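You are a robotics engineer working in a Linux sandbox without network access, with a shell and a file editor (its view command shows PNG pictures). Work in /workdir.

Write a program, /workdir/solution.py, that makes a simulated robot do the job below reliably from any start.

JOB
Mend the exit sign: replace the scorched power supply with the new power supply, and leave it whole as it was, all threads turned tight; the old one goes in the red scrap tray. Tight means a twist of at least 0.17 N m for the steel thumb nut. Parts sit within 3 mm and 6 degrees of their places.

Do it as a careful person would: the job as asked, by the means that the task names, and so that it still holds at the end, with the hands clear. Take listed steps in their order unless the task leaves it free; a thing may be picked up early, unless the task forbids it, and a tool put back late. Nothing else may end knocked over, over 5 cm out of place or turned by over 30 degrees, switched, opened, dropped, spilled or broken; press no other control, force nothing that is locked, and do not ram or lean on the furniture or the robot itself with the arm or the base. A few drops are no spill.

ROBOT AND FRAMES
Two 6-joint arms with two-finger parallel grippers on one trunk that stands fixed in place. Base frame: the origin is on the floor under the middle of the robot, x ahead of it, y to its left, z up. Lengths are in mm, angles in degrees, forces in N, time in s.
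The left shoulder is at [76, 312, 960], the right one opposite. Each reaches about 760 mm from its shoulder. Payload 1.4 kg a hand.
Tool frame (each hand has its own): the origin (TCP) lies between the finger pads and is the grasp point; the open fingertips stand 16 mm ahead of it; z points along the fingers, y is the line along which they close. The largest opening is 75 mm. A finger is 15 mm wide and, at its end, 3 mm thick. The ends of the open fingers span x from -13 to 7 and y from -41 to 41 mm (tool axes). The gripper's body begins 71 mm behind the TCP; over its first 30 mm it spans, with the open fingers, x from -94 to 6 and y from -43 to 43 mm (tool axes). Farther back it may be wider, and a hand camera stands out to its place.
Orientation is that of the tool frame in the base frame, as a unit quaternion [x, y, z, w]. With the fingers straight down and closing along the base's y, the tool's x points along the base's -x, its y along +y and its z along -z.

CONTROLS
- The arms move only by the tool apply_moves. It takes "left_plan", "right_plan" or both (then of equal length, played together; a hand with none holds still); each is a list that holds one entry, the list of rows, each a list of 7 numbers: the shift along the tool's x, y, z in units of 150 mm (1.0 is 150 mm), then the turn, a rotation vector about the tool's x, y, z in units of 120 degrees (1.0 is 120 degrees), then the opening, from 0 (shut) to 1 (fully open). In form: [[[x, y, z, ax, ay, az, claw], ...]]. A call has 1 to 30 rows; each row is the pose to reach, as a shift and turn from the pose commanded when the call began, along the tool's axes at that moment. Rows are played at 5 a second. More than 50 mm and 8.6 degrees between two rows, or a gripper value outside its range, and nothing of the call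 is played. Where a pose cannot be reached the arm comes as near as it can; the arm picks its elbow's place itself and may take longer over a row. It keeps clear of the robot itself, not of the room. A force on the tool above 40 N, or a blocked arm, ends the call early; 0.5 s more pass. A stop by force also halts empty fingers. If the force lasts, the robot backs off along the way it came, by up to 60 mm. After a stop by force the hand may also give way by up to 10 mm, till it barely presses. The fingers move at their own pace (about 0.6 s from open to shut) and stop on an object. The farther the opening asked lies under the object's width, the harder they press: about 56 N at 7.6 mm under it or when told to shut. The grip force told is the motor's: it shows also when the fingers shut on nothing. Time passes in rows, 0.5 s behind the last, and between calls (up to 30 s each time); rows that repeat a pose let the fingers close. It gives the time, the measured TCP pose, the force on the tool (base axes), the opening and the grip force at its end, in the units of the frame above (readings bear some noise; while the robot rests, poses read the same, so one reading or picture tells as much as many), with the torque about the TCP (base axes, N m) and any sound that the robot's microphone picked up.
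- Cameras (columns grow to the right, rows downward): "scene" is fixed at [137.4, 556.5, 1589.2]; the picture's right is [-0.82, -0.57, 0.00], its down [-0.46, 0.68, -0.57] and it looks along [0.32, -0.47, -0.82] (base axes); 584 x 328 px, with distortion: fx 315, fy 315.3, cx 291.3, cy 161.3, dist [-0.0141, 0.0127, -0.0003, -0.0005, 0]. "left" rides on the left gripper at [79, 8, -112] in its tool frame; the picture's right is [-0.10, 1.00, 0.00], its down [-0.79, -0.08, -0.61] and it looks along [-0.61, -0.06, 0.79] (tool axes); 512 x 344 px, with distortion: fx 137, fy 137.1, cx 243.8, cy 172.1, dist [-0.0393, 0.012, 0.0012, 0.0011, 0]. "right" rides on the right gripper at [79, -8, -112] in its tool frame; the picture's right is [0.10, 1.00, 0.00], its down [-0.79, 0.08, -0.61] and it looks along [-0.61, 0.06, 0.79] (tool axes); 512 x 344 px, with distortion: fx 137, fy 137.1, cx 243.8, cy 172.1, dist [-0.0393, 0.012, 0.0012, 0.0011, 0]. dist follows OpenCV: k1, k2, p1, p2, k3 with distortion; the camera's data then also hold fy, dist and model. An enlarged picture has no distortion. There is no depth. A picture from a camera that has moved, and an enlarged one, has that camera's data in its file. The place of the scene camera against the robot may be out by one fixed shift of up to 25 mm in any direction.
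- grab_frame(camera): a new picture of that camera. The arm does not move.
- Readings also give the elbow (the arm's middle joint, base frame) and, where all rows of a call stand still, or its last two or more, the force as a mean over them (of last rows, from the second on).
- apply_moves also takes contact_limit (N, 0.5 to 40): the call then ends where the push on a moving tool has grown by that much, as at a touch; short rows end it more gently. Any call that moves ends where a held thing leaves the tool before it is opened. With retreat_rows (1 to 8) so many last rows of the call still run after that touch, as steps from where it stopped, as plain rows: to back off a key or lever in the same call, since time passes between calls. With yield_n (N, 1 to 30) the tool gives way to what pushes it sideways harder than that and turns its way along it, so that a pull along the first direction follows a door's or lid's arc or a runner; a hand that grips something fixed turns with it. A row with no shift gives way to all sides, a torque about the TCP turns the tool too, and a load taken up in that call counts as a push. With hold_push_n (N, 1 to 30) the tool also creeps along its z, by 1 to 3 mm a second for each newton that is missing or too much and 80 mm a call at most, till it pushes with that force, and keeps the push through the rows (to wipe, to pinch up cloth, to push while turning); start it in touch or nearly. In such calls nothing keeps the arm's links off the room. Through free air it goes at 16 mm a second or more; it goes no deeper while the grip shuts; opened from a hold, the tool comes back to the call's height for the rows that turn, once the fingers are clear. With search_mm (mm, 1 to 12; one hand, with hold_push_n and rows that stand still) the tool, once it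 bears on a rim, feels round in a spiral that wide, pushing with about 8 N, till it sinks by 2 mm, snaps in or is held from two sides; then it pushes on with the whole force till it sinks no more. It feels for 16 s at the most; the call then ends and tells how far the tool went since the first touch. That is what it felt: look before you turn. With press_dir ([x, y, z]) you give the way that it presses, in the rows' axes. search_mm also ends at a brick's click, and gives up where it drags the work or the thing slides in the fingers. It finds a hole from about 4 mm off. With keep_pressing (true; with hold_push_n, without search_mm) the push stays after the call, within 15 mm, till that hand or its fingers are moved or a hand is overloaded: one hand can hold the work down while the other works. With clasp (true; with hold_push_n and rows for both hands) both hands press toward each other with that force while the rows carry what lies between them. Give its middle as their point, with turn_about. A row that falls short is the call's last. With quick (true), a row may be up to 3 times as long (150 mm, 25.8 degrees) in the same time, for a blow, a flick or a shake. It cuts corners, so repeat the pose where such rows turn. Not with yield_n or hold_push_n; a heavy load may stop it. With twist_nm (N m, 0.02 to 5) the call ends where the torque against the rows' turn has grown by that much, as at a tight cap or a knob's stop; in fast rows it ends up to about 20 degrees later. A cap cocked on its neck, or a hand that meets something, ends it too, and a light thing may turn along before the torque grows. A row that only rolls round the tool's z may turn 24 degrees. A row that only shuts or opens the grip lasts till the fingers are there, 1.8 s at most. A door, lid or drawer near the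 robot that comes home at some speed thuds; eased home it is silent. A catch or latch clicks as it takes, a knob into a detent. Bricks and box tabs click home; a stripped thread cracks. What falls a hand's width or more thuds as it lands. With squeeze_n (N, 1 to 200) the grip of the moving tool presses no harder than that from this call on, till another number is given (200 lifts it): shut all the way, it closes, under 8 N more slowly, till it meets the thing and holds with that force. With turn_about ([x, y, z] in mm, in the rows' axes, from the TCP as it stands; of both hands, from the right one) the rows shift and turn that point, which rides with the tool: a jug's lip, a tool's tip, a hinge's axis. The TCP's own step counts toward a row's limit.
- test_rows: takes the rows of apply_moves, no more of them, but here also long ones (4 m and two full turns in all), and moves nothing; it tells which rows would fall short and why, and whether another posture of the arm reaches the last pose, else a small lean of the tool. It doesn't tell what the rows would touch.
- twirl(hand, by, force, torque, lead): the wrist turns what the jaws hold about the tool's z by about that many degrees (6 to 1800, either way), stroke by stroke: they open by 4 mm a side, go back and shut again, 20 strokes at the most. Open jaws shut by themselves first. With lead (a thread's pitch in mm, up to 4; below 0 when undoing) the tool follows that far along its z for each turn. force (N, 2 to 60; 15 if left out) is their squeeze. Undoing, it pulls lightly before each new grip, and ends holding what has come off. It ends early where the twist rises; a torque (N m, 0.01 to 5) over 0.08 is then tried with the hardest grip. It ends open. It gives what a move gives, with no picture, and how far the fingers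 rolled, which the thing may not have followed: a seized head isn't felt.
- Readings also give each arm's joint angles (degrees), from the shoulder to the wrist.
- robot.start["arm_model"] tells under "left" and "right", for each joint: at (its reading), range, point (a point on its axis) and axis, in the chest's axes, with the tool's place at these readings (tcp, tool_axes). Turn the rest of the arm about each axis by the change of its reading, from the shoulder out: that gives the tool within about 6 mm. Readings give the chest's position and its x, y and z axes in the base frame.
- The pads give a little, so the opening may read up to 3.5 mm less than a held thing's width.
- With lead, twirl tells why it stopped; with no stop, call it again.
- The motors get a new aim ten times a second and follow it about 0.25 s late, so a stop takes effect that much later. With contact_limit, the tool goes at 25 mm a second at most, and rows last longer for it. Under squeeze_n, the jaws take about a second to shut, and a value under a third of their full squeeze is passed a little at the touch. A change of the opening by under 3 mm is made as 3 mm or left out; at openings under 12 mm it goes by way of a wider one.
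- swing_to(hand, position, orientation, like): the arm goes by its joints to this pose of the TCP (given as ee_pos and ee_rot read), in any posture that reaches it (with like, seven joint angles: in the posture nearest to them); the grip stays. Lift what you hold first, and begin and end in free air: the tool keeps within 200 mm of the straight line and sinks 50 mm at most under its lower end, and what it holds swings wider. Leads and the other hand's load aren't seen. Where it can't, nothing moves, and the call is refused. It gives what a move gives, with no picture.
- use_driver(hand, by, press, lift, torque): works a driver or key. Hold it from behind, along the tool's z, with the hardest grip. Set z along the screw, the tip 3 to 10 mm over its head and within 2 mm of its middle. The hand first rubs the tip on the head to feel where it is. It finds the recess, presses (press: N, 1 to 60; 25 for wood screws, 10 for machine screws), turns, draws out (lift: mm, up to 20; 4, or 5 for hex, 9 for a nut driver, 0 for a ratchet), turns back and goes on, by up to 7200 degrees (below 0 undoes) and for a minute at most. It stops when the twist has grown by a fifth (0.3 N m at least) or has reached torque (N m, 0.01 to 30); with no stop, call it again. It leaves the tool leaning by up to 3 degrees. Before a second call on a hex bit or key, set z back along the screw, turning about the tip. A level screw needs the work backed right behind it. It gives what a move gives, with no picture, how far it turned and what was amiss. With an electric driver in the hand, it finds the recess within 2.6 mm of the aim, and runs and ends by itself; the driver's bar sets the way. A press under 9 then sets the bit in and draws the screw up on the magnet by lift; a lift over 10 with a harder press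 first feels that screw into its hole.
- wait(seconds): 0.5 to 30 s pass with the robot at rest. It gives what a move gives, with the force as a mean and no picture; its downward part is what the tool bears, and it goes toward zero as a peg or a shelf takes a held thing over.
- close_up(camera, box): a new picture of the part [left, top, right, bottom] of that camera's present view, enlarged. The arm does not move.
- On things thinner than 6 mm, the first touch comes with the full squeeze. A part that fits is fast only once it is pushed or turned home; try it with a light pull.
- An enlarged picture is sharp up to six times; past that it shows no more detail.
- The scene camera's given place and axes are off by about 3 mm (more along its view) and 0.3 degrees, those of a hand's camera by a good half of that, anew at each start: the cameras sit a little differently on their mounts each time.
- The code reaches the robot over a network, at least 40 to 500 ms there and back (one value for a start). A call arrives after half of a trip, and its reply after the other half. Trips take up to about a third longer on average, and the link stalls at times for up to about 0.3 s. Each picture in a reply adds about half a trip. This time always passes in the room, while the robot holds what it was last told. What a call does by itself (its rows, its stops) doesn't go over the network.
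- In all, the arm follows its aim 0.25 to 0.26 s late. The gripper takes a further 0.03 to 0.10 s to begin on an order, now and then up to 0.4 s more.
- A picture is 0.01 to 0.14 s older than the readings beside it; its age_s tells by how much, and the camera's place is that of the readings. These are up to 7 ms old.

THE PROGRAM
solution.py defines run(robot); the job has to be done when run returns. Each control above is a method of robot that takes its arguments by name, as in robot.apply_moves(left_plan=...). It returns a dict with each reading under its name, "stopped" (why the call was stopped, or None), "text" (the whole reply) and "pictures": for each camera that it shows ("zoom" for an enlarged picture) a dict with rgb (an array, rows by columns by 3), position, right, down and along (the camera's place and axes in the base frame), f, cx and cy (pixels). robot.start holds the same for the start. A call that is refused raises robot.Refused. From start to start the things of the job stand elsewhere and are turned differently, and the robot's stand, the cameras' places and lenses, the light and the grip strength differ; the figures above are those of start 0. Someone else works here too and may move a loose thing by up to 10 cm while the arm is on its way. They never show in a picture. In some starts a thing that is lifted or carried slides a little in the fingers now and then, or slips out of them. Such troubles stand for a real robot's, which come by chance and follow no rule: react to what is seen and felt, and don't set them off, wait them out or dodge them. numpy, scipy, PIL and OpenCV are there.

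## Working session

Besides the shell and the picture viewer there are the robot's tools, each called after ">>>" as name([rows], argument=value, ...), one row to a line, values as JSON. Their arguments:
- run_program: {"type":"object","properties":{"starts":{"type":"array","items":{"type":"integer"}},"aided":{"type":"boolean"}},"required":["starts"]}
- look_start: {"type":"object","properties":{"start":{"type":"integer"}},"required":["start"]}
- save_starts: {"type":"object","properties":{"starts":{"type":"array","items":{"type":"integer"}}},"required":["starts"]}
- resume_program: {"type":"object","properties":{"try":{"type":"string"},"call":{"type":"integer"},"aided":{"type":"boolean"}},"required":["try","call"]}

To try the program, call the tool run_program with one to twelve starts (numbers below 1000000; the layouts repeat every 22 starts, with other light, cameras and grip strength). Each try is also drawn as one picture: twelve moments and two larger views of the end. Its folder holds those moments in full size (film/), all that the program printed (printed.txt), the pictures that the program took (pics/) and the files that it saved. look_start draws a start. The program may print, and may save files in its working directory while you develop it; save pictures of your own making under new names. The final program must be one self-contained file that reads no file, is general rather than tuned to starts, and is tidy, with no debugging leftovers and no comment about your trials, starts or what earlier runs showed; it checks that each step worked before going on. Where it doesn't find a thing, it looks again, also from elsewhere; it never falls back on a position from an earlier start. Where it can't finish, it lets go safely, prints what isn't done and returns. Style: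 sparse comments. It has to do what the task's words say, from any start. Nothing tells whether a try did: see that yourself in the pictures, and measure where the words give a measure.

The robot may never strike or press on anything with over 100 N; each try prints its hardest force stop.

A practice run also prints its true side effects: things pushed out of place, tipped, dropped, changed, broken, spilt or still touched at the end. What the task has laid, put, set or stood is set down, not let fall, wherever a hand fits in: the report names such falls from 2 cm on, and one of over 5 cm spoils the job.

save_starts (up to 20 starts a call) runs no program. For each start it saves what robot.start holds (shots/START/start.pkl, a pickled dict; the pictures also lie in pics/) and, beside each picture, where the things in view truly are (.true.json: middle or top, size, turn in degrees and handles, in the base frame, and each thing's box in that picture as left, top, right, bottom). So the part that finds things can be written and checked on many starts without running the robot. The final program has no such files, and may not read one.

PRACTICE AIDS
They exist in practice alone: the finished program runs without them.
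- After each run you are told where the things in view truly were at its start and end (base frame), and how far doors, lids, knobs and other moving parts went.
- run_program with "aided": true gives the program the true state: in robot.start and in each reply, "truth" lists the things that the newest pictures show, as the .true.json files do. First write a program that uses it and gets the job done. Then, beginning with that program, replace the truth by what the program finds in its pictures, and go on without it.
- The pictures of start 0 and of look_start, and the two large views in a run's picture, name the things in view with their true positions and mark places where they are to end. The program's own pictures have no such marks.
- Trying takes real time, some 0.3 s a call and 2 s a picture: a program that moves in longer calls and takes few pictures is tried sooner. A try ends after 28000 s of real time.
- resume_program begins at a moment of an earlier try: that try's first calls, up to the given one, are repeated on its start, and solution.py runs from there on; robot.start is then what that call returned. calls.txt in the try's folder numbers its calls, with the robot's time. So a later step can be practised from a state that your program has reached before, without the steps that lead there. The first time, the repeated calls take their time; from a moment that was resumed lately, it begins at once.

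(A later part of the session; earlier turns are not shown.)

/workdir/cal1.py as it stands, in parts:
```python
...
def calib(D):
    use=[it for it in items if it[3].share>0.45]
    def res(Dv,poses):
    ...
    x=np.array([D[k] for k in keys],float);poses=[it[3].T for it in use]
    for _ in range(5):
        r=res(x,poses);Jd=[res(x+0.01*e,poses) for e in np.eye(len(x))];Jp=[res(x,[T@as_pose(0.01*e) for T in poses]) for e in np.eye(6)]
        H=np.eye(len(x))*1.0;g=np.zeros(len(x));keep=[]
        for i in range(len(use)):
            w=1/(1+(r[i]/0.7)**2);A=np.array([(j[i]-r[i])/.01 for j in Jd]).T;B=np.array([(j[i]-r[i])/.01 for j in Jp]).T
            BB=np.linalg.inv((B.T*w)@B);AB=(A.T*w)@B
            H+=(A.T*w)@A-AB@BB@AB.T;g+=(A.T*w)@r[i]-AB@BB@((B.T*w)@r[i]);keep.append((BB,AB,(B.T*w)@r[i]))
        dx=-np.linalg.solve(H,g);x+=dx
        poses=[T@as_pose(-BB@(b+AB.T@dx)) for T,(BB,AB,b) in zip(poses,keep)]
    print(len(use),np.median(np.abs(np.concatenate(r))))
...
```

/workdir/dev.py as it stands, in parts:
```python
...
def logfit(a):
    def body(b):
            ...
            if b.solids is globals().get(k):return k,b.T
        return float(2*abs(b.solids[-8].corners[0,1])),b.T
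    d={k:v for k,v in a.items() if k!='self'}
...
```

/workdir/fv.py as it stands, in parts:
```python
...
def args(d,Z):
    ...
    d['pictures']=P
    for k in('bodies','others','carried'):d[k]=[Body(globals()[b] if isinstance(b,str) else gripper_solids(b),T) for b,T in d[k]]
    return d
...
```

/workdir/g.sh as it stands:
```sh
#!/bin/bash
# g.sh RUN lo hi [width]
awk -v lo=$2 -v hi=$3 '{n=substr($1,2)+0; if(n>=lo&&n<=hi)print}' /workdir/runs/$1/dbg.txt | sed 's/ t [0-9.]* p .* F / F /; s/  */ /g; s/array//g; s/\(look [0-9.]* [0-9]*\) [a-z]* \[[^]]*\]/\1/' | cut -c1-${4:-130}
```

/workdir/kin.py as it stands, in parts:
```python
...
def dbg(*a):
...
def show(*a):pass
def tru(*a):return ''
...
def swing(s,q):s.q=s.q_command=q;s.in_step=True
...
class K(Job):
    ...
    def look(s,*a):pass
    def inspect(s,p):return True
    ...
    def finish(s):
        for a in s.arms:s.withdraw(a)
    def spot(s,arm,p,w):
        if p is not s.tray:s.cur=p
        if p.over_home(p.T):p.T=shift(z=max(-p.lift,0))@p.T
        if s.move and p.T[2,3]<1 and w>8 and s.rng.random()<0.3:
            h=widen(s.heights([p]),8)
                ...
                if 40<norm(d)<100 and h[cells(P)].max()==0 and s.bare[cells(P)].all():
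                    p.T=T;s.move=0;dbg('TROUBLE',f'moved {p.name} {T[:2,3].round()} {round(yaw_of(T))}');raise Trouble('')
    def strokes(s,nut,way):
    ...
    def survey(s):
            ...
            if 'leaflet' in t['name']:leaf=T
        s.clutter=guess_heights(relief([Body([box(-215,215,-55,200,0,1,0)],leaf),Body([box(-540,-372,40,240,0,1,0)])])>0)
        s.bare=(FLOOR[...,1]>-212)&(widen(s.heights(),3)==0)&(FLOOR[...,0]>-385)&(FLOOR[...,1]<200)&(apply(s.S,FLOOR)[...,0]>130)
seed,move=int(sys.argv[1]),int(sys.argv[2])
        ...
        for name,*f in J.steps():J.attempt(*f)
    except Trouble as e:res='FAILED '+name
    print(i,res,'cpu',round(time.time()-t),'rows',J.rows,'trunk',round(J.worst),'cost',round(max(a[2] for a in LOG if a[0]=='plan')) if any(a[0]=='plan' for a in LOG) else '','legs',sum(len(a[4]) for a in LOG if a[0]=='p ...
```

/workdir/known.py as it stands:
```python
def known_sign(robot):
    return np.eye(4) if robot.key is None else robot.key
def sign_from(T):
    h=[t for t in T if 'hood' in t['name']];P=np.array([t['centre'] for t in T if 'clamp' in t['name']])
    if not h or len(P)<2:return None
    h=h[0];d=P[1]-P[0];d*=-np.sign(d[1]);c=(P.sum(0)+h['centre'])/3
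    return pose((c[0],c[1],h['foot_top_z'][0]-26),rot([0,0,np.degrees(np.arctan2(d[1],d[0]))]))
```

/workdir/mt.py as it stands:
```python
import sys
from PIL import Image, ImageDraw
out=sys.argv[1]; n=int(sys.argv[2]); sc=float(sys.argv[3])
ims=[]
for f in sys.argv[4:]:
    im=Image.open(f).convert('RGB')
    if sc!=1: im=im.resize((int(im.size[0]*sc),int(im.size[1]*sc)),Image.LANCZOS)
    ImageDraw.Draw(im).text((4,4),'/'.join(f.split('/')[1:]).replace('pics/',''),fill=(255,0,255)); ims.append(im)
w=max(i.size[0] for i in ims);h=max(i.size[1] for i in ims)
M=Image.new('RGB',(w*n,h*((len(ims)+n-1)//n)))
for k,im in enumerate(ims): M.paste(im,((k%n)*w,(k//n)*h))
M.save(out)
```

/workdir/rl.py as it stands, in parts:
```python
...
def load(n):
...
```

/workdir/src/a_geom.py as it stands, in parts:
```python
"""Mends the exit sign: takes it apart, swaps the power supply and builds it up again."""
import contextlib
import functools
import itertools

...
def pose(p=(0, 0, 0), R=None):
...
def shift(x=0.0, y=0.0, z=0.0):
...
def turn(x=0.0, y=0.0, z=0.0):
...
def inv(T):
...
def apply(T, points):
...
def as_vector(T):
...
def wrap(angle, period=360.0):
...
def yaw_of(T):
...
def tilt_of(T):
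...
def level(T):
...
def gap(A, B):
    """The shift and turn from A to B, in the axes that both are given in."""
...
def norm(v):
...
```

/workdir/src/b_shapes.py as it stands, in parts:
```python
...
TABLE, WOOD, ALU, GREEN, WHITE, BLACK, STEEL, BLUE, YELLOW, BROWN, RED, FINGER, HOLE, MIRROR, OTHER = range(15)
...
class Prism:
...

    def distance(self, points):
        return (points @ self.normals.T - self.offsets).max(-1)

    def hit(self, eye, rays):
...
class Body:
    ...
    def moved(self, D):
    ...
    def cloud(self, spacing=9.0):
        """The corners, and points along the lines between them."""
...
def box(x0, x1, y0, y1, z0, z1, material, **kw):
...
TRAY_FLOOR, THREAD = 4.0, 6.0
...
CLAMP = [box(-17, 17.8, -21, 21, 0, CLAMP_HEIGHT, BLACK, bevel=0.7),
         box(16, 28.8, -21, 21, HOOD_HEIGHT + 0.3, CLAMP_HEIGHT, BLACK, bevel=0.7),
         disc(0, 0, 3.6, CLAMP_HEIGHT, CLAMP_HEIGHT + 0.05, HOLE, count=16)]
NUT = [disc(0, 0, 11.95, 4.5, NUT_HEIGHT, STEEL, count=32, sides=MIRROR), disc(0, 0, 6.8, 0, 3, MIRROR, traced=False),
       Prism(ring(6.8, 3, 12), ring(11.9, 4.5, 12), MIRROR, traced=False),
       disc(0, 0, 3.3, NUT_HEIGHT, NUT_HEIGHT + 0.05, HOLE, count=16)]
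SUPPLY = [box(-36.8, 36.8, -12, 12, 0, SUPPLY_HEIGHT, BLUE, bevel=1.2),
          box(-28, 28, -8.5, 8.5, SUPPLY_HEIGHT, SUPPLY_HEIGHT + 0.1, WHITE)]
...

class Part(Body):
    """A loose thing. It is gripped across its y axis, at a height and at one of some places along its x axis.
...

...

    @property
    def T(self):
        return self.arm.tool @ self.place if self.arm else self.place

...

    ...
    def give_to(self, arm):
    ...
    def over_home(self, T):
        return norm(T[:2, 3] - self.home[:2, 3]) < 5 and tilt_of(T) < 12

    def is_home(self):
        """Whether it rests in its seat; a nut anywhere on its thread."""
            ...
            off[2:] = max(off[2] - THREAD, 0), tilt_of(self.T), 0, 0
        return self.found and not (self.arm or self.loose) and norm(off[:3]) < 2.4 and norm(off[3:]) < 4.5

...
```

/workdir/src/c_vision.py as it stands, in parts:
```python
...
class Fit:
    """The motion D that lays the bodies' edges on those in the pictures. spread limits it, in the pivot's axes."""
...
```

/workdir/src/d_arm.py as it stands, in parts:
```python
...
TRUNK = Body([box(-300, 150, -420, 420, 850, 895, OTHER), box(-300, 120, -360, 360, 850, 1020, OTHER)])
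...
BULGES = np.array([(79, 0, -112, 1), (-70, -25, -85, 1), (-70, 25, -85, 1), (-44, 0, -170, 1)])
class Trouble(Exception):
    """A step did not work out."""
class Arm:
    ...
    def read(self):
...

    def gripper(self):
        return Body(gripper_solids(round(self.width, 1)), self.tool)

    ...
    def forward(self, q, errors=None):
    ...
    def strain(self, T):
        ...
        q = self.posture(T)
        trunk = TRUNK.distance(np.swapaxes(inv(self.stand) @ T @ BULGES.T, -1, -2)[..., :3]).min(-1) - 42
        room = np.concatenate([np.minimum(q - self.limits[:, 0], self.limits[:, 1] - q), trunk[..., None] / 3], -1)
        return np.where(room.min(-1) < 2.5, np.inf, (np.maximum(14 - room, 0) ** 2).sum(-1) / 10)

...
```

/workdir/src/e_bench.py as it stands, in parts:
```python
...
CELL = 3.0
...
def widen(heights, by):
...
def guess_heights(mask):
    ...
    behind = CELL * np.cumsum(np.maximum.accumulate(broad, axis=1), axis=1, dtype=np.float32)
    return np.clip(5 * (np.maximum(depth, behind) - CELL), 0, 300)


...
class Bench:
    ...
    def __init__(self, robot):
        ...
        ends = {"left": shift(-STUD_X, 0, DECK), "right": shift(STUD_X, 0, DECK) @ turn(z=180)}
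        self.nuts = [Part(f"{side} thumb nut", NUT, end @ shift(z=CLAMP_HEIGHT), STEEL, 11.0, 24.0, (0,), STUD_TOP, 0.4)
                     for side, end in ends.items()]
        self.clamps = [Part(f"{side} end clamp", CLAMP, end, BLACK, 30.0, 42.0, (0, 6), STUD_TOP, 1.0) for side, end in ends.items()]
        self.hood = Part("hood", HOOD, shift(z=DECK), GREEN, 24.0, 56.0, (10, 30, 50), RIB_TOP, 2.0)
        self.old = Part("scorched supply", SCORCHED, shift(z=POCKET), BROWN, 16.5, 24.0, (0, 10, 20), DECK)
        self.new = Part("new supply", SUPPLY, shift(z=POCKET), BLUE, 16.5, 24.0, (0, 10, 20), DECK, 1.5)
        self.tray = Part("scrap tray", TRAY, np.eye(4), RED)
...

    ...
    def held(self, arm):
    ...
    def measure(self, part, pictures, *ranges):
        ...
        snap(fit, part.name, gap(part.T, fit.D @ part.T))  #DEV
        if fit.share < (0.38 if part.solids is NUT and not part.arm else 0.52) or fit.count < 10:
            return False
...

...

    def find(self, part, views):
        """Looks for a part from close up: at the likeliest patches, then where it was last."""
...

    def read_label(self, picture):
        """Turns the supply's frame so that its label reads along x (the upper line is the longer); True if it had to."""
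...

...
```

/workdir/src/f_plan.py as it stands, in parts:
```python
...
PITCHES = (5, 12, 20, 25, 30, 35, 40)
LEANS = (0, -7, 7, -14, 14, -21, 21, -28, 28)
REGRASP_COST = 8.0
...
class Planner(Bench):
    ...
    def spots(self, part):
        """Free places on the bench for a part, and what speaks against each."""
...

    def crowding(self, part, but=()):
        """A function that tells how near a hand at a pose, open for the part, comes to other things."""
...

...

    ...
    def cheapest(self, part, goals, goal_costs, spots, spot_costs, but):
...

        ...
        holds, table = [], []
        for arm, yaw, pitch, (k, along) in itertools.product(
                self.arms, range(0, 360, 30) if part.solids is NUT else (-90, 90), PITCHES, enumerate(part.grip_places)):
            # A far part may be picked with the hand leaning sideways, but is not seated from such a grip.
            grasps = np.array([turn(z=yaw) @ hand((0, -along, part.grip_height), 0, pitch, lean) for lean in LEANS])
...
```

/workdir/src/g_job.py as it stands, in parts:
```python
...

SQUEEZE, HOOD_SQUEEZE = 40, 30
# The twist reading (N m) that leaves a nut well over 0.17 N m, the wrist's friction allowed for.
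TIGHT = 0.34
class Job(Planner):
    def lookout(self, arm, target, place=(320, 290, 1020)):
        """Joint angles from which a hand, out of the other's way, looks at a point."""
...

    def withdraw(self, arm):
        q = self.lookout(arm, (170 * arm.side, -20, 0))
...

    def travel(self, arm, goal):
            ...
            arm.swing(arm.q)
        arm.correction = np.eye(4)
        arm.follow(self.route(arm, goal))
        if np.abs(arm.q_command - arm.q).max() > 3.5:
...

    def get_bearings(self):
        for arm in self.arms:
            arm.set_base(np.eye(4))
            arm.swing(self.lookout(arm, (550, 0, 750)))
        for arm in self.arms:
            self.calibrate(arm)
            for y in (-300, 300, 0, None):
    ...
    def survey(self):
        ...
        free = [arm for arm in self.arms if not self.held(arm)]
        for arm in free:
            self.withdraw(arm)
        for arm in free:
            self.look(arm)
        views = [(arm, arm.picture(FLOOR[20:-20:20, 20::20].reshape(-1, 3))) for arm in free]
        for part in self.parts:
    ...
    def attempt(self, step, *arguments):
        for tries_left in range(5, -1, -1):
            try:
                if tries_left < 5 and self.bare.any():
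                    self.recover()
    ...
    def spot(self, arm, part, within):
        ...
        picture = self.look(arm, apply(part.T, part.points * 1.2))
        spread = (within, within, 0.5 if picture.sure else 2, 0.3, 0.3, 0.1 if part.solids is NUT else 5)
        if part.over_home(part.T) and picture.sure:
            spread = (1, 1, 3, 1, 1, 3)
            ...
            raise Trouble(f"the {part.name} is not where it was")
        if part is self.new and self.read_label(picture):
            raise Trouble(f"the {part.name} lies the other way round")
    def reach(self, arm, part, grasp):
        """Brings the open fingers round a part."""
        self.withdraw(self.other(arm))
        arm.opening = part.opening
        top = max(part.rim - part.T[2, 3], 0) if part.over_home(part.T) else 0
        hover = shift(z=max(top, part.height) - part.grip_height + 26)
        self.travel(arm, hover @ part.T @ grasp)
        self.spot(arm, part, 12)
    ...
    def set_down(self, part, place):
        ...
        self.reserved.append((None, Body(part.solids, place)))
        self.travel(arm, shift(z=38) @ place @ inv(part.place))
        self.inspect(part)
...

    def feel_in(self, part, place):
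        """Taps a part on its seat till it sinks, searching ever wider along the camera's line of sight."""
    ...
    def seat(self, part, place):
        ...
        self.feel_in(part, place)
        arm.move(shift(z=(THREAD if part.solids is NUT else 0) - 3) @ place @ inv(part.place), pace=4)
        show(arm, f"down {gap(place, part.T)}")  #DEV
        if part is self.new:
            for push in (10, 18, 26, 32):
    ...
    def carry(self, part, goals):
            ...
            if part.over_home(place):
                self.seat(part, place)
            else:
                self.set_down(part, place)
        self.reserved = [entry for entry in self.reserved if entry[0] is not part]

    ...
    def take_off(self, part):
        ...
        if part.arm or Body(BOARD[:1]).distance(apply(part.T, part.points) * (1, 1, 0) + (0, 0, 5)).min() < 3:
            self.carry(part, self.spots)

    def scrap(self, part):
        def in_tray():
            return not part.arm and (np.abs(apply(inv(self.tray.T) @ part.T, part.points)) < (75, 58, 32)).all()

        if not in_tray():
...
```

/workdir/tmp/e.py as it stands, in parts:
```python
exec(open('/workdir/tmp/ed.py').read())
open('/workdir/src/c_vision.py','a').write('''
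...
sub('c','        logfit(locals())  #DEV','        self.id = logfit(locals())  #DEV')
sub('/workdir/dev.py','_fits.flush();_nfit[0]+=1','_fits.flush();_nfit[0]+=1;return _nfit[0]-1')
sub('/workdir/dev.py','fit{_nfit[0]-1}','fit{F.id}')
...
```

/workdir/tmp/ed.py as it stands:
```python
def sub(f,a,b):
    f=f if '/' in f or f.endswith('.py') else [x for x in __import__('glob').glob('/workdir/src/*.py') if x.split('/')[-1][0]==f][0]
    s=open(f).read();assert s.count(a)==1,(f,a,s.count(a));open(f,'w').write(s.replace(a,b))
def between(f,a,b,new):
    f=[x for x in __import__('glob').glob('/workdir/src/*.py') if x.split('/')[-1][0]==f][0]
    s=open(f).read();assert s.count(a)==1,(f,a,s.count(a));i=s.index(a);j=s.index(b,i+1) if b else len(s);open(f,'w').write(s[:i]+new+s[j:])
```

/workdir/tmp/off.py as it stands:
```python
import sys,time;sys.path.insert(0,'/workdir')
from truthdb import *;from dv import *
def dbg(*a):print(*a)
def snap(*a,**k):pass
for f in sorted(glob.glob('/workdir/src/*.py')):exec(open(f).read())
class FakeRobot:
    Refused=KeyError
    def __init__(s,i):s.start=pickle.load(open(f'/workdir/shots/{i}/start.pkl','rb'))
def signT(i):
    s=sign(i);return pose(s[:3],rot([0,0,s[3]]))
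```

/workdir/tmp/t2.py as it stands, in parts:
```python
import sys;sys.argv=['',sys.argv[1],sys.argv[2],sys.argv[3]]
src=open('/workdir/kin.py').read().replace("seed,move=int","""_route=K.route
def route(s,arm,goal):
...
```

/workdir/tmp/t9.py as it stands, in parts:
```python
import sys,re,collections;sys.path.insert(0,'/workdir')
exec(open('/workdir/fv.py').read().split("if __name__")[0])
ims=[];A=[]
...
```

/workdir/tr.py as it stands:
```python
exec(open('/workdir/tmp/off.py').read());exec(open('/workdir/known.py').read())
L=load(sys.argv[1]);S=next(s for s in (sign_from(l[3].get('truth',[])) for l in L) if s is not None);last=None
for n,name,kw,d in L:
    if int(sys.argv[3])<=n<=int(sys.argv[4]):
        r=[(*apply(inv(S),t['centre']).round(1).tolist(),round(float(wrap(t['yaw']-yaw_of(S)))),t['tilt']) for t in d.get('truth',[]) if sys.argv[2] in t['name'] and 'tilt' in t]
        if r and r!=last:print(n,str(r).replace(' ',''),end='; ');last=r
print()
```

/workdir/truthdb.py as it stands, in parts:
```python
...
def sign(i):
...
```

```bash
cd /workdir && python3 fv.py r34_60 24 && cp tmp/m1.png tmp/m2.png && python3 mt.py tmp/m1.png 2 1 runs/034_start60/pics/017_zoom.png tmp/m2.png; python3 - <<'E'
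exec(open('/workdir/tmp/off.py').read())
L=load('34_65')
for n in (151,154,155):
    d=L[n][3];print(n,{k:v for k,v in d.items() if k not in('text','truth') and ('right' in k or 'stop' in k or 'left_e' in k or 'left_j' in k) and 'force' not in k and 'torque' not in k})
print(len(L[154][2]['right_plan'][0]))
E
```

```text
151 {'stopped': None, 'left_ee_pos': [321.8, 285.1, 1031.1], 'left_ee_rot': [0.202, 0.955, -0.058, 0.212], 'left_joint angles': [-0.4, -13.2, 0.0, 105.2, 65.2, 78.5, -22.0], 'left_elbow': [20.0, 300.1, 1216.9], 'right_ee_pos': [384.3, -276.3, 773.4], 'right_ee_rot': [-0.576, 0.792, 0.118, 0.163], 'right_width': 23.4, 'right_joint angles': [0.0, 25.1, 0.0, 124.8, 22.5, 68.0, -70.5], 'right_elbow': [192.0, -300.1, 1199.0], "right joints allow a turn about the tool's z of": [200.0, -40.0]}
154 {'stopped': None, 'left_ee_pos': [321.8, 285.1, 1031.1], 'left_ee_rot': [0.202, 0.955, -0.058, 0.212], 'left_joint angles': [-0.4, -13.2, 0.0, 105.2, 65.2, 78.5, -22.0], 'left_elbow': [19.1, 299.9, 1216.9], 'right_ee_pos': [375.5, 206.2, 854.6], 'right_ee_rot': [-0.171, 0.942, 0.087, 0.274], 'right_width': 46.4, 'right_joint angles': [60.5, 64.6, 0.0, 37.2, 49.2, 107.3, 35.4], 'right_elbow': [187.0, -75.0, 1073.1], 'right hand out of reach, approached as far as the arm can': 'row 29 (row 29: the arm would meet the other arm; short by 11.0 mm and 1.0 degrees)', "right joints allow a turn about the tool's z of": [80.0, 0.0]}
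155 {'stopped': None, 'left_ee_pos': [321.8, 285.1, 1031.1], 'left_ee_rot': [0.202, 0.955, -0.058, 0.212], 'left_joint angles': [-0.4, -13.2, 0.0, 105.2, 65.2, 78.5, -22.0], 'left_elbow': [20.1, 299.7, 1217.1], 'right_ee_pos': [375.2, 206.4, 854.7], 'right_ee_rot': [-0.172, 0.942, 0.087, 0.274], 'right_width': 46.4, 'right_joint angles': [60.5, 64.5, 0.0, 37.2, 49.2, 107.3, 35.4], 'right_elbow': [187.0, -75.0, 1073.1]}
30
```

View /workdir/tmp/m1.png

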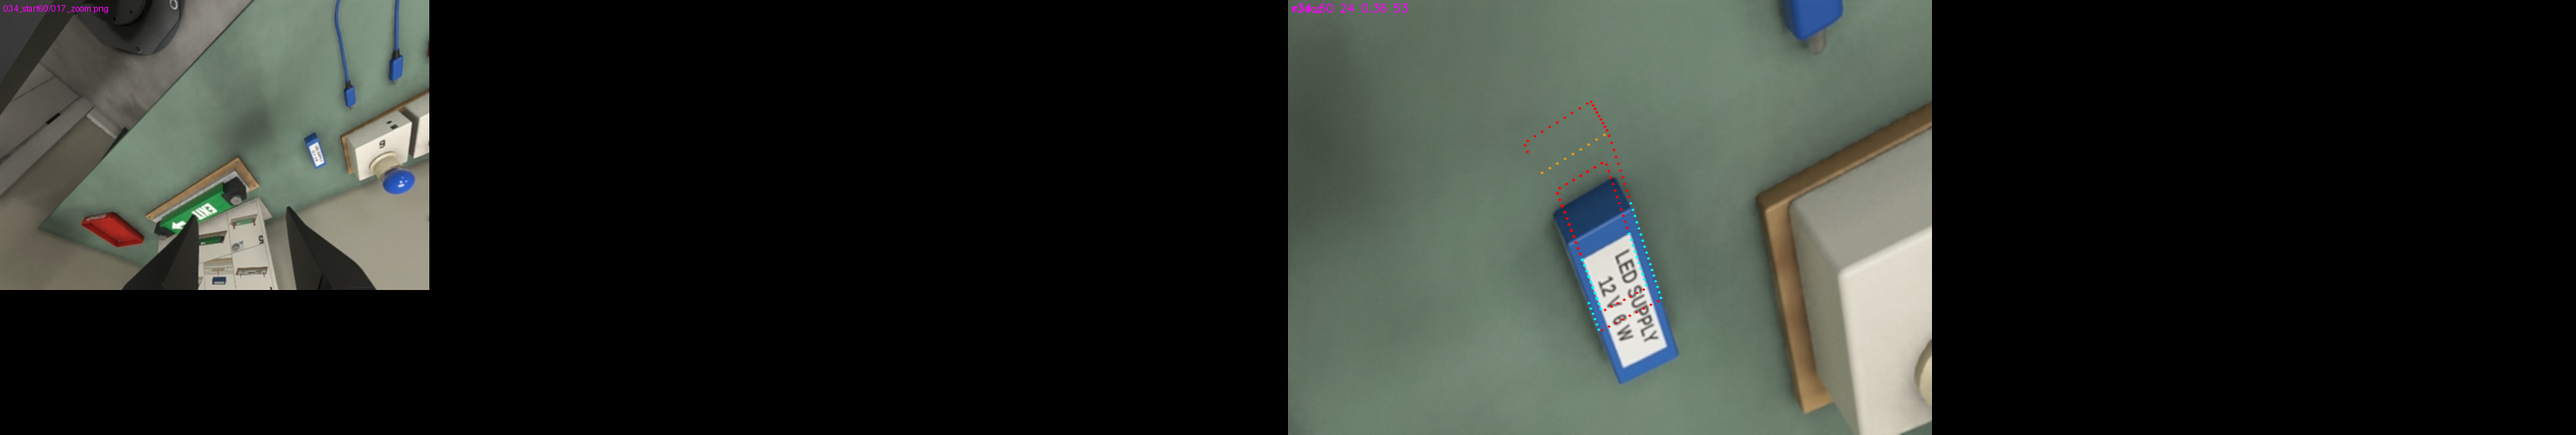

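```bash
cd /workdir && python3 tr.py 34_58 new 160 168; python3 tr.py 34_58 clamp 222 232;  python3 tr.py 34_75 scorched 144 152; python3 tr.py 34_75 clamp 215 275;  ./g.sh 034_start75 213 229 150 | grep -v "look"; python3 - <<'E'
exec(open('/workdir/tmp/off.py').read())
for r,n in(('34_58',164),('34_58',228),('34_75',148)):
    L=load(r);d=L[n][3];print(d['stopped'],d.get('heard'),[len(v[0]) for k,v in L[n][2].items() if 'plan' in k],[L[k][3].get('time') for k in range(n-3,n+1)])
L=load('34_58');print([t for t in L[235][3]['truth'] if 'clamp' in t['name']])
E
```

```text
160 [(-207.8,-85.7,12.0,126,0)]; 
222 [(-269.6,-5.4,20.0,15,0),(248.2,-161.2,20.0,164,0)]; 226 [(-269.7,-6.4,21.0,15,0),(248.2,-161.2,20.0,164,0)]; 227 [(-270.8,-8.3,32.0,15,0),(248.2,-161.2,20.0,164,0)]; 228 [(-229.3,-62.2,23.0,96,90),(248.2,-161.2,20.0,164,0)]; 
144 [(-0.0,0.0,33.0,-1,0)]; 147 [(-1.0,1.0,69.0,-1,1)]; 148 [(16.2,-20.9,38.0,-31,0)]; 
215 [(-281.9,-18.2,20.0,0,0),(197.8,-102.5,20.0,165,0)]; 219 [(-281.8,-21.2,20.0,0,0),(197.8,-102.5,20.0,165,0)]; 220 [(-281.8,-22.2,34.0,0,0),(197.8,-102.5,20.0,165,0)]; 221 [(-129.0,-2.0,108.0,-1,1),(197.8,-102.5,20.0,165,0)]; 223 [(-129.0,-2.0,103.0,-1,0),(197.8,-102.5,20.0,165,0)]; 224 [(-128.0,0.0,92.0,-1,1),(197.8,-102.5,20.0,165,0)]; 226 [(-128.0,0.0,82.0,0,2),(197.8,-102.5,20.0,165,0)]; 227 [(-129.0,-0.0,81.0,1,5),(197.8,-102.5,20.0,165,0)]; 241 [(-129.0,-0.0,81.0,0,5),(197.8,-102.5,20.0,165,0)]; 242 [(-130.0,-2.0,115.0,0,5),(197.8,-102.5,20.0,165,0)]; 243 [(-128.0,0.0,115.0,-1,1),(197.8,-102.5,20.0,165,0)]; 245 [(-127.0,-1.0,105.0,-1,0),(197.8,-102.5,20.0,165,0)]; 246 [(-126.0,-1.0,103.0,-1,1),(197.8,-102.5,20.0,165,0)]; 248 [(-127.0,-2.0,103.0,-1,0),(197.8,-102.5,20.0,165,0)]; 250 [(-128.0,0.0,90.0,-1,0),(197.8,-102.5,20.0,165,0)]; 252 [(-128.0,0.0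,82.0,0,2),(197.8,-102.5,20.0,165,0)]; 253 [(-129.0,-0.0,81.0,1,5),(197.8,-102.5,20.0,165,0)]; 267 [(-129.0,-0.0,81.0,0,5),(197.8,-102.5,20.0,165,0)]; 268 [(-130.0,-2.0,113.0,0,4),(197.8,-102.5,20.0,165,0)]; 269 [(-130.0,-3.0,112.0,-1,0),(197.8,-102.5,20.0,165,0)]; 271 [(-128.0,-2.0,103.0,-1,0),(197.8,-102.5,20.0,165,0)]; 272 [(-126.0,-1.0,103.0,-1,1),(197.8,-102.5,20.0,165,0)]; 274 [(-127.0,-2.0,103.0,-1,1),(197.8,-102.5,20.0,165,0)]; 
[214] fit145 hood 0.94 231 [ 0.24 0.61 0.58 -0.67 -0.17 0.08]
[214] seated [ 0.24 0.61 0.58 -0.67 -0.17 0.08] [([-1.0, -0.0, 44.0], 0, 0)]
[214] CKPT s9_
[214] DONE put in the hood cpu 50.23 time 726.4
[214] plan left end clamp 0.0 0 [('left', ([-3., -0., 39.]), 20, ([-134., 0.]), 0, -90)]
[214] route inf 108.32 300 0
[216] fit148 left end clamp 0.93 113 [-0.6 0.19 0.37 -0.06 0.05 0.03]
[218] fit150 left end clamp 0.97 132 [ 0.57 -0.16 -0.1 -0.01 -0.02 0.04]
[218] reach left end clamp [ 0.01 -0.26 0.35]
[220] route -73.0 50.22 300 0
[222] fit152 left end clamp 0.98 88 [-0.7 0.01 -3.9 -0. 0.63 0.08]
[225] fit154 left end clamp 0.99 78 [ 0.37 0.04 -0.17 0.1 -0.18 -0.05]
[225] sunk 9.71 [ -0.02 0.19 -46.29 0.76 -0.12 0.28]
[226] down [ 1.67 -0.28 34.79 0.36 -1.45 0.8 ] F [-0.2, 2.3, 15.3] T [-0.2, 0.4, -0.13] w 41.6 35.1 
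[228] fit157 left end clamp 1.0 87 [-0.58 0.49 -0.37 -0.86 -3.45 0.44]
[228] seated [ 1.09 0.21 34.42 -0.52 -4.9 1.27] [([-129.0, -0.0, 81.0], 1, 5)]
[228] TROUBLE the left end clamp does not sit in its place
stopped in row 6 (right hand): the held thing left the tool; the commanded pose is now the measured one None [18] [None, 634.1, 636.0, 638.6]
stopped in row 13 (left hand): the held thing left the tool; the commanded pose is now the measured one None [19] [None, 769.0, 771.0, 775.8]
stopped in row 7 (right hand): the held thing left the tool; the commanded pose is now the measured one None [27] [576.5, 578.6, 581.3, 583.7]
[{'name': 'black end clamp', 'centre': [436.0, 315.0, 769.0], 'size': [46.0, 42.0, 41.0], 'yaw': 10.0, 'tilt': 90, 'foot_top_z': [746.0, 792.0]}, {'name': 'black end clamp', 'centre': [369.0, -168.0, 766.0], 'size': [46.0, 42.0, 41.0], 'yaw': 78.0, 'tilt': 0, 'foot_top_z': [746.0, 787.0]}]
```

```bash
cd /workdir
./g.sh 034_start54 119 128 150 | grep -v fit;  ./g.sh 034_start55 236 247 150 | grep -v fit; cat > tmp/t10.py <<'E'
exec(open('/workdir/tmp/off.py').read());exec(open('/workdir/known.py').read())
L=load(sys.argv[1]);S=next(s for s in (sign_from(l[3].get('truth',[])) for l in L) if s is not None)
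t=next(t for l in L for t in l[3].get('truth',[]) if 'leaflet' in t['name']);print(t,apply(inv(S),t['centre']).round(),wrap(t['yaw']-yaw_of(S)))
E
python3 tmp/t10.py 34_54;python3 tmp/t10.py 34_55; python3 mt.py tmp/m1.png 2 1.6 runs/034_start5[45]/chart_1?_*
```

```text
[119] reach left end clamp [-0.29 -0.17 -0.65]
[121] route inf 123.4 300 0
[124] down [-1.16 -1.49 0.56 -0.22 0.06 0.09] F [0.5, 0.0, 4.4] T [0.07, 0.01, 0.0] w 41.5 35.7 
[126] CKPT s5_
[126] DONE take off the left end clamp cpu 34.6 time 490.7
[126] plan hood 2.91 0 [('left', ([-13., -0., 33.]), 20, ([ -72., -102.]), 0, -90)]
[126] route inf 114.61 300 0
[236] tap -1.03 [ 1.36 0.03 -57.03 0.51 0.15 -0.03] [([125.8, 0.0, 104.0], -180, 1)]
[238] tap -1.07 [ 1.36 -0.08 -57.07 0.47 -0.03 -0.11] [([125.8, 0.0, 104.0], -180, 1)]
[240] sunk 15.52 [ -1.1 0.85 -40.48 1.31 1.11 -0.14]
[241] down [ 0.16 -0.3 0.13 -0.25 -0.21 -0.33] F [1.3, 0.2, 6.0] T [-0.05, -0.02, -0.05] w 41.3 32.2 
[243] seated [-0.03 -0.57 0.48 0.47 -0.03 -0.55] [([127.8, -0.2, 47.0], 179, 0)]
[243] CKPT s11_
[243] DONE put in the right end clamp cpu 45.8 time 677.7
[243] plan right thumb nut 0.0 0 [('right', ([-3., -2., 20.]), 20, ([134., 0.]), 150, 90)]
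[243] route inf 58.21 300 0
[247] reach right thumb nut [-0.42 1.03 0.72]
{'name': 'exit sign leaflet', 'centre': [616.0, 147.0, 887.0], 'size': [420.0, 105.0, 298.0], 'yaw': -81.0, 'tilt': 0, 'foot_top_z': [738.0, 1036.0]} [  2. 134. 149.] 2.263988785880656
{'name': 'exit sign leaflet', 'centre': [610.0, -77.0, 894.0], 'size': [420.0, 105.0, 298.0], 'yaw': -85.0, 'tilt': 0, 'foot_top_z': [745.0, 1043.0]} [ 95. 123. 149.] 0.29214775562780915
```

View /workdir/tmp/m1.png

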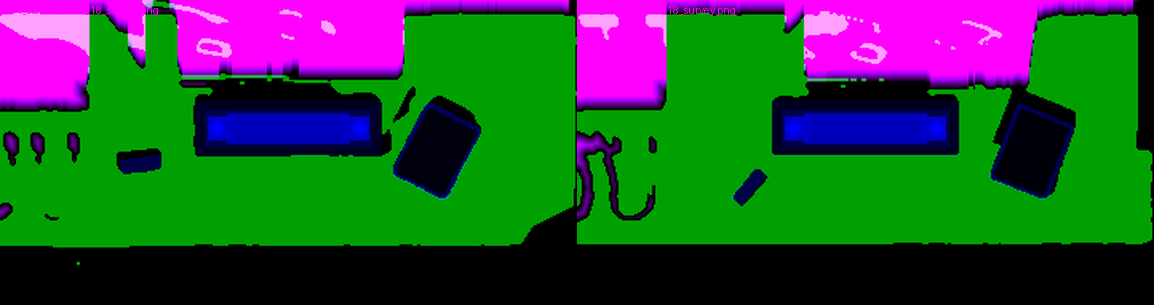

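```bash
cd /workdir && cp -r src old/src_0104d && python3 - <<'E'
exec(open('tmp/ed.py').read())
sub('e','''    return np.clip(5 * (np.maximum(depth, behind) - CELL), 0, 300)''','''    return np.clip(5 * (np.maximum(depth, widen(behind, 9)) - CELL), 0, 300)''')
sub('/workdir/kin.py','box(-215,215,-55,200,0,1,0)','box(-215,215,-48,200,0,1,0)')
# shapes
sub('a','import contextlib\n','import contextlib\nimport copy\n')
sub('b','''    def distance(self, points):
        return (points @ self.normals.T - self.offsets).max(-1)
''','''    def moved(self, T):
        solid = copy.copy(self)
        solid.corners, solid.middle, solid.normals = apply(T, self.corners), apply(T, self.middle), self.normals @ T[:3, :3].T
        solid.offsets = self.offsets + solid.normals @ T[:3, 3]
        return solid

    def distance(self, points):
        return (points @ self.normals.T - self.offsets).max(-1)
''')
between('b','class Part(Body):','    @property\n    def T(self):','''# The ways a part may lie: tipped about x or y after a turn about z.
UPRIGHT = (0, 0, 0)
LIES = {BLACK: [(0, 90, 0), (0, -90, 0), (0, 90, 90), (0, -90, 90), (0, 180, 0)], STEEL: [(0, 90, 0), (0, 180, 0)],
        BLUE: [(90, 0, 0), (180, 0, 0)]}


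def laid(solids, lie):
    """The solids as they lie, standing on the origin."""
    if lie == UPRIGHT:
        return solids
    T = turn(*lie[:2]) @ turn(z=lie[2])
    corners = Body(solids, T).corners()
    foot = (corners.min(0) + corners.max(0)) / 2 - (0, 0, np.ptp(corners[:, 2]) / 2)
    return [solid.moved(pose(-foot) @ T) for solid in solids]


class Part(Body):
    """A loose thing. It is gripped across its y axis, at a height and at one of some places along its x axis.
    rim is the height at which it first meets the sign on its way home, play how far off it may be there."""

    def __init__(self, name, shape, home, material, grip_height=0.0, grip_places=(0,), rim=0.0, play=0.0):
        self.arm, self.found, self.loose = None, True, False
        super().__init__(shape, home)
        self.name, self.shape, self.home, self.material = name, shape, home, material
        self.upright_grip, self.rim, self.play = (grip_height, grip_places), rim, play
        self.lay(UPRIGHT)

    def lay(self, lie):
        self.lie, self.tipped, self.solids = lie, lie != UPRIGHT, laid(self.shape, lie)
        self.points = Body(self.solids).cloud()
        self.length, self.width, self.height = np.ptp(self.points, axis=0)
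        self.grip_height, self.grip_places = (0.6 * self.height, (0.2 * self.length,)) if self.tipped else self.upright_grip
        self.opening = min(round(self.width) + 22, 75)

''')
sub('b','''        return norm(T[:2, 3] - self.home[:2, 3]) < 5 and tilt_of(T) < 12''','''        return norm(T[:2, 3] - self.home[:2, 3]) < 5 and tilt_of(T) < 12 and not self.tipped''')
sub('b','not (self.arm or self.loose)','not (self.arm or self.loose or self.tipped)')
sub('e','STEEL, 11.0, 24.0, (0,)','STEEL, 11.0, (0,)')
sub('e','BLACK, 30.0, 42.0, (0, 6)','BLACK, 30.0, (0, 6)')
sub('e','GREEN, 24.0, 56.0,','GREEN, 24.0,')
sub('e','BROWN, 16.5, 24.0,','BROWN, 16.5,')
sub('e','BLUE, 16.5, 24.0,','BLUE, 16.5,')
sub('e','0.38 if part.solids is NUT','0.38 if part.shape is NUT')
sub('d','''        trunk = TRUNK.distance(np.swapaxes(inv(self.stand) @ T @ BULGES.T, -1, -2)[..., :3]).min(-1) - 42
''','''        bulges = np.swapaxes(T @ BULGES.T, -1, -2)[..., :3]
        trunk = TRUNK.distance(apply(inv(self.stand), bulges)).min(-1) - 42
''')
sub('d','''        return np.where(room.min(-1) < 2.5, np.inf, (np.maximum(14 - room, 0) ** 2).sum(-1) / 10)''','''        barred = (room.min(-1) < 2.5) | (bulges[..., 2].min(-1) < 36)
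        return np.where(barred, np.inf, (np.maximum(14 - room, 0) ** 2).sum(-1) / 10)''')
between('e','    def find(self, part, views):','    def read_label(','''    def identify(self, part, picture, place):
        """How well a part is seen near a place, and how and where it lies there: best guess first."""
        around, found = self.around(part), []

        def consider(lie, T, spread, doubt=0.0):
            fit = Fit([picture], [Body(laid(part.shape, lie), T)], T, spread, spread[0] + 4, around)
            found.append((fit.share * (fit.count > 12) - doubt - 0.03 * (lie != UPRIGHT), lie, fit.D @ T))
            found[-1] += (fit.id,)  #DEV
            found.sort(key=lambda guess: -guess[0])

        for lie in [UPRIGHT] + LIES.get(part.material, []):
            middle = Body(laid(part.shape, lie)).corners()[:, 0]
            for yaw in range(0, 30 if part.shape is NUT and lie[1] != 90 else 360, 30):
                consider(lie, place @ turn(z=yaw) @ shift(-(middle.min() + middle.max()) / 2), (15, 15, 1, 0.3, 0.3, 20))
            if found[0][0] > 0.88:
                return found
        # The place may be that of one end only, and the part may lean on something.
        for _, lie, T, *_ in found[:4]:
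            for by in (-0.4, -0.2, 0.2, 0.4):
                consider(lie, T @ shift(by * part.length), (15, 15, 1, 0.3, 0.3, 20))
        for _, lie, T, *_ in found[:6]:
            for tilt in ((0, 0), (20, 0), (-20, 0), (0, 20), (0, -20)):
                consider(lie, T @ shift(z=part.height / 2 + 4) @ turn(*tilt) @ shift(z=-part.height / 2), (8, 8, 4, 10, 10, 15), 0.08)
        return found

    def find(self, part, views):
        """Looks for a part from close up: at the likeliest patches, and where it was last."""
        patches = sorted(((*patch, arm) for arm, wide in views for patch in self.patches(part, wide)), key=lambda patch: patch[0])
        leads = [(arm, place) for _, place, arm in patches[:6]]
        leads[2:2] = [(arm, part.home if part.over_home(part.T) else level(part.T)) for arm, _ in views]
        for arm, place in leads:
            picture = arm.picture(apply(place, part.points * 1.6))
            found = self.identify(part, picture, place)
            dbg("find", part.name, [(round(float(s), 2), lie, k, as_vector(T).round()) for s, lie, T, k in found[:3]], tru(part))  #DEV
            share, lie, T = found[0][:3]
            if share > 0.66:
                part.lay(lie)
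                part.T, part.found = T, True
                if part.solids is SUPPLY:
                    self.read_label(picture)
                return
        raise Trouble(f"the {part.name} is not to be seen")

''')
# planning
sub('f','''LEANS = (0,''','''RIGHTING_PITCHES = (-30, -26, 5, 20, 30, 38, 42)
LEANS = (0,''')
sub('f','''    def crowding(self''','''    def spots_to_right(self, part):
        """Poses just over the bench in which a tipped part is turned back so far that it settles on its next face."""
        places, costs = self.spots(part)
        back = turn(*np.sign(part.lie[:2]) * (-60, -68)) @ shift(z=-part.height / 2)
        return places @ shift(z=(10 if part.lie[0] else 3) - apply(back, part.points)[:, 2].min()) @ back, 2 * costs

    def crowding(self''')
sub('f','''        for arm, yaw, pitch, (k, along) in itertools.product(
                self.arms, range(0, 360, 30) if part.solids is NUT else (-90, 90), PITCHES, enumerate(part.grip_places)):
''','''        yaws, pitches = range(0, 360, 30) if part.solids is NUT else (-90, 90), RIGHTING_PITCHES if part.tipped else PITCHES
        for arm, yaw, pitch, (k, along) in itertools.product(self.arms, yaws, pitches, enumerate(part.grip_places)):
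''')
# job
between('g','    def withdraw(self, arm):','        arm.correction = np.eye(4)\n        arm.follow','''    def withdraw(self, arm, *others_goal):
        """Takes a hand to its lookout, which is the farther out the farther the other hand comes over."""
        other = self.other(arm)
        over = max(other.overreach(T) for T in (other.tool, *others_goal))
        q = self.lookout(arm, (170 * arm.side, -20, 0), (320, 290 if over < 110 else 400 if over < 190 else 480, 1020))
        if np.abs(q - arm.q).max() > 4:
            self.travel(arm, arm.forward(q)[0])

    def withdraw_all(self, arms):
        for arm in sorted(arms, key=lambda arm: -arm.overreach(arm.tool)):
            self.withdraw(arm)
        for arm in arms:
            self.look(arm)

    def approach(self, arm, goal):
        self.withdraw(self.other(arm), goal)
        self.travel(arm, goal)

    def travel(self, arm, goal):
        if not arm.in_step:
            with contextlib.suppress(Trouble):
                arm.swing(arm.q)
''')
sub('d','''    def gripper(self):''','''    def overreach(self, T):
        """How far a pose lies on the other arm's side."""
        return self.side * apply(inv(self.stand), T[:3, 3])[1]

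    def gripper(self):''')
sub('g','''        for arm in free:
            self.withdraw(arm)
        for arm in free:
            self.look(arm)
''','''        self.withdraw_all(free)
''')
sub('g','''        for arm in self.arms:
            self.withdraw(arm)
        for arm in self.arms:
            self.look(arm)
''','''        self.withdraw_all(self.arms)
''')
sub('g','''        self.withdraw(self.other(arm))
        arm.opening = part.opening''','''        arm.opening = part.opening''')
sub('g','self.travel(arm, hover @ part.T @ grasp)','self.approach(arm, hover @ part.T @ grasp)')
sub('g','''        self.withdraw(self.other(arm))
        self.travel(arm, shift(z=part.rim + 12''','''        self.approach(arm, shift(z=part.rim + 12''')
sub('g','self.travel(arm, shift(z=38)','self.approach(arm, shift(z=38)')
sub('g','if part is self.new and self.read_label','if part.solids is SUPPLY and self.read_label')
sub('g','''        spread = (within, within, 0.5 if picture.sure else 2, 0.3, 0.3, 0.1 if part.solids is NUT else 5)
''','''        lean = 0.3 + tilt_of(part.T) // 4
        spread = (within, within, lean + (0.2 if picture.sure else 1.7), lean, lean, 0.1 if part.solids is NUT else 5)
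''')
sub('g','''    def feel_in(self''','''    def turn_over(self, part, place):
        """Lets a tipped part settle from a pose on its edge, and looks how it lies then."""
        arm = part.arm
        self.approach(arm, shift(z=30) @ place @ inv(part.place))
        self.look(arm)
        arm.move(*[shift(z=z) @ place @ inv(part.place) for z in (20, 0, -4)], pace=5)
        part.give_to(None)
        part.found = False
        arm.move(arm.tool @ shift(z=-35), shift(z=40) @ arm.tool @ shift(z=-45), opening=part.opening)
        self.survey()

    def feel_in(self''')
sub('g','''                self.seat(part, place)
            else:''','''                self.seat(part, place)
            elif tilt_of(place) > 30:
                self.turn_over(part, place)
            else:''')
sub('g','''            self.carry(part, self.spots)
        if not part.is_home():
''','''            self.carry(part, self.spots)
        for _ in range(2):
            if part.tipped:
                self.carry(part, self.spots_to_right)
        if not part.is_home() and not part.tipped:
''')
sub('g','''        arm.move(shift(z=(THREAD if part.solids is NUT else 0) - 3) @ place @ inv(part.place), pace=4)
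        show(arm, f"down {gap(place, part.T)}")  #DEV
''','''        for _ in range(5):
            arm.move(shift(z=(THREAD if part.solids is NUT else 0) - 3) @ place @ inv(part.place), pace=4)
            show(arm, f"down {gap(place, part.T)}")  #DEV
            if part.solids is not CLAMP or part.lift < 4:
                break
            # It binds on the stud: ease it and line it up again.
            arm.move(shift(z=part.lift + 6) @ place @ inv(part.place), pace=3)
            self.inspect(part)
''')
sub('g','''        for tries_left in range(5, -1, -1):
            try:
                if tries_left < 5 and''','''        for tries_left in range(RETRIES, -1, -1):
            try:
                if tries_left < RETRIES and''')
sub('g','''SQUEEZE, HOOD_SQUEEZE = 40, 30
''','''RETRIES = 7
SQUEEZE, HOOD_SQUEEZE = 40, 30
''')
sub('/workdir/dev.py','''        return float(2*abs''','''        for k,m in(('CLAMP',BLACK),('NUT',STEEL),('SUPPLY',BLUE)):
            if b.solids[0].surfaces[-1]//2==m:return next((k,l) for l in LIES[m] if np.allclose(laid(globals()[k],l)[-1].corners,b.solids[-1].corners)),b.T
        return float(2*abs''')
sub('/workdir/fv.py','globals()[b] if isinstance(b,str) else','globals()[b] if isinstance(b,str) else laid(globals()[b[0]],b[1]) if isinstance(b,tuple) else')
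sub('/workdir/kin.py','''        for a in s.arms:
            if not s.held(a):s.withdraw(a)
''','''        s.withdraw_all([a for a in s.arms if not s.held(a)])
        for p in s.parts:
            if p.tipped and not p.found:
                l=p.lie;T=p.T@turn(*np.sign(l[:2])*(60,68));p.lay(UPRIGHT if 180 not in l else tuple(x//2 for x in l));T=level(T);T[2,3]=0;p.T=T;p.found=True
''')
sub('/workdir/kin.py','''p.T=T;s.move=0;''','''p.T=T;p.lay(LIES[p.material][s.rng.integers(len(LIES[p.material]))] if s.move==2 and p.material in LIES else UPRIGHT);s.move=0;''')
sub('/workdir/kin.py','''{round(yaw_of(T))}');''','''{round(yaw_of(T))} {p.lie}');''')
sub('/workdir/kin.py','''w>8 and s.rng''','''w>8 and (s.move<2 or p.material in LIES) and s.rng''')
E
for k in 0 1; do (python3 kin.py 2 2 $(seq $k 2 21) > tmp/kin$k.txt 2>&1 &) ; done; sleep 420; cat tmp/kin[01].txt | sort -n
```

```text
0 ok cpu 65 rows 2634 trunk 81 cost 21 legs 23 zmax 289 ['moved left end clamp [ 120. -185.] 105 (0, 180, 0)']
1 ok cpu 44 rows 2171 trunk 59 cost 16 legs 19 zmax 282 ['moved new supply [-342. -180.] -37 (90, 0, 0)']
2 FAILED put the scorched supply in the tray cpu 30 rows 781 trunk 87 cost 6 legs 16 zmax 298 ["a pose is out of the right arm's reach"]
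3 ok cpu 48 rows 2260 trunk 81 cost 22 legs 18 zmax 283 ['moved left end clamp [-285.  -84.] -16 (0, -90, 90)']
4 ok cpu 35 rows 2264 trunk 99 cost 10 legs 18 zmax 291 ['moved new supply [-367. -107.] 96 (180, 0, 0)']
5 ok cpu 54 rows 2454 trunk 93 cost 36 legs 20 zmax 279 ['moved right thumb nut [245.  65.] 131 (0, 90, 0)']
6 ok cpu 38 rows 2406 trunk 46 cost 16 legs 19 zmax 290 ['moved new supply [-253. -126.] 92 (180, 0, 0)']
7 ok cpu 59 rows 2610 trunk 73 cost 15 legs 22 zmax 293 ['moved new supply [-76. -84.] -10 (90, 0, 0)']
8 FAILED put in the new supply cpu 70 rows 924 trunk 103 cost 13 legs 12 zmax 290 ['moved new supply [-274.   19.] -71 (90, 0, 0)', 'there is no way to move the new supply']
9 FAILED find the sign, the new supply and the tray cpu 58 rows 185 trunk 102 cost  legs 0 zmax 291 ['there is no way to move the new supply']
10 FAILED put the scorched supply in the tray cpu 30 rows 786 trunk 84 cost 6 legs 16 zmax 280 ["a pose is out of the right arm's reach"]
11 ok cpu 37 rows 2189 trunk 63 cost 13 legs 17 zmax 296 ['moved right end clamp [ 186. -135.] 160 (0, 90, 90)']
12 ok cpu 38 rows 2169 trunk 87 cost 12 legs 17 zmax 296 ['moved left end clamp [-308.   89.] -11 (0, 90, 0)']
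13 ok cpu 30 rows 2184 trunk 58 cost 23 legs 18 zmax 281 ['moved left end clamp [-120. -160.] -75 (0, 90, 0)']
14 ok cpu 60 rows 2466 trunk 88 cost 20 legs 21 zmax 276 ['moved right thumb nut [ 148. -150.] 125 (0, 180, 0)']
15 ok cpu 43 rows 2240 trunk 90 cost 15 legs 18 zmax 292 ['moved right end clamp [  74. -172.] 137 (0, 90, 0)']
```

```bash
cd /workdir && sleep 100; cat tmp/kin[01].txt | sort -n | tail -6; python3 - <<'E'
exec(open('tmp/ed.py').read())
sub('/workdir/kin.py',"except Trouble as e:res='FAILED '+name","except Trouble as e:res='FAILED '+name+str([f.name for f in __import__('traceback').extract_tb(e.__traceback__)[2:]])")
E
V=plan python3 kin.py 2 0 2 | tail -3
```

```text
14 ok cpu 60 rows 2466 trunk 88 cost 20 legs 21 zmax 276 ['moved right thumb nut [ 148. -150.] 125 (0, 180, 0)']
15 ok cpu 43 rows 2240 trunk 90 cost 15 legs 18 zmax 292 ['moved right end clamp [  74. -172.] 137 (0, 90, 0)']
16 FAILED put on the right thumb nut cpu 98 rows 1321 trunk 95 cost 8 legs 14 zmax 282 ['moved right thumb nut [170. -74.] 174 (0, 180, 0)', 'there is no way to move the right thumb nut']
17 FAILED put in the new supply cpu 47 rows 990 trunk 61 cost 16 legs 12 zmax 285 ['moved new supply [  65. -113.] 88 (90, 0, 0)', 'there is no way to move the new supply']
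18 ok cpu 61 rows 2498 trunk 86 cost 35 legs 22 zmax 299 ['moved right end clamp [ 134. -179.] 134 (0, 90, 0)']
19 ok cpu 50 rows 2352 trunk 82 cost 11 legs 20 zmax 276 ['moved left end clamp [-314.  -17.] -12 (0, 180, 0)']
  plan scorched supply 3.2562894980006956 0 [('left', array([-24.,  -0.,  26.]), 25, array([249., -66.]), 61, -29)]
  plan scorched supply 3.2562894980006956 0 [('left', array([-24.,  -0.,  26.]), 25, array([249., -66.]), 61, -29)]
2 FAILED put the scorched supply in the tray['scrap', 'carry', 'set_down', 'approach', 'withdraw', 'lookout', 'solve'] cpu 41 rows 781 trunk 87 cost 6 legs 16 zmax 298 ["a pose is out of the right arm's reach"]
```

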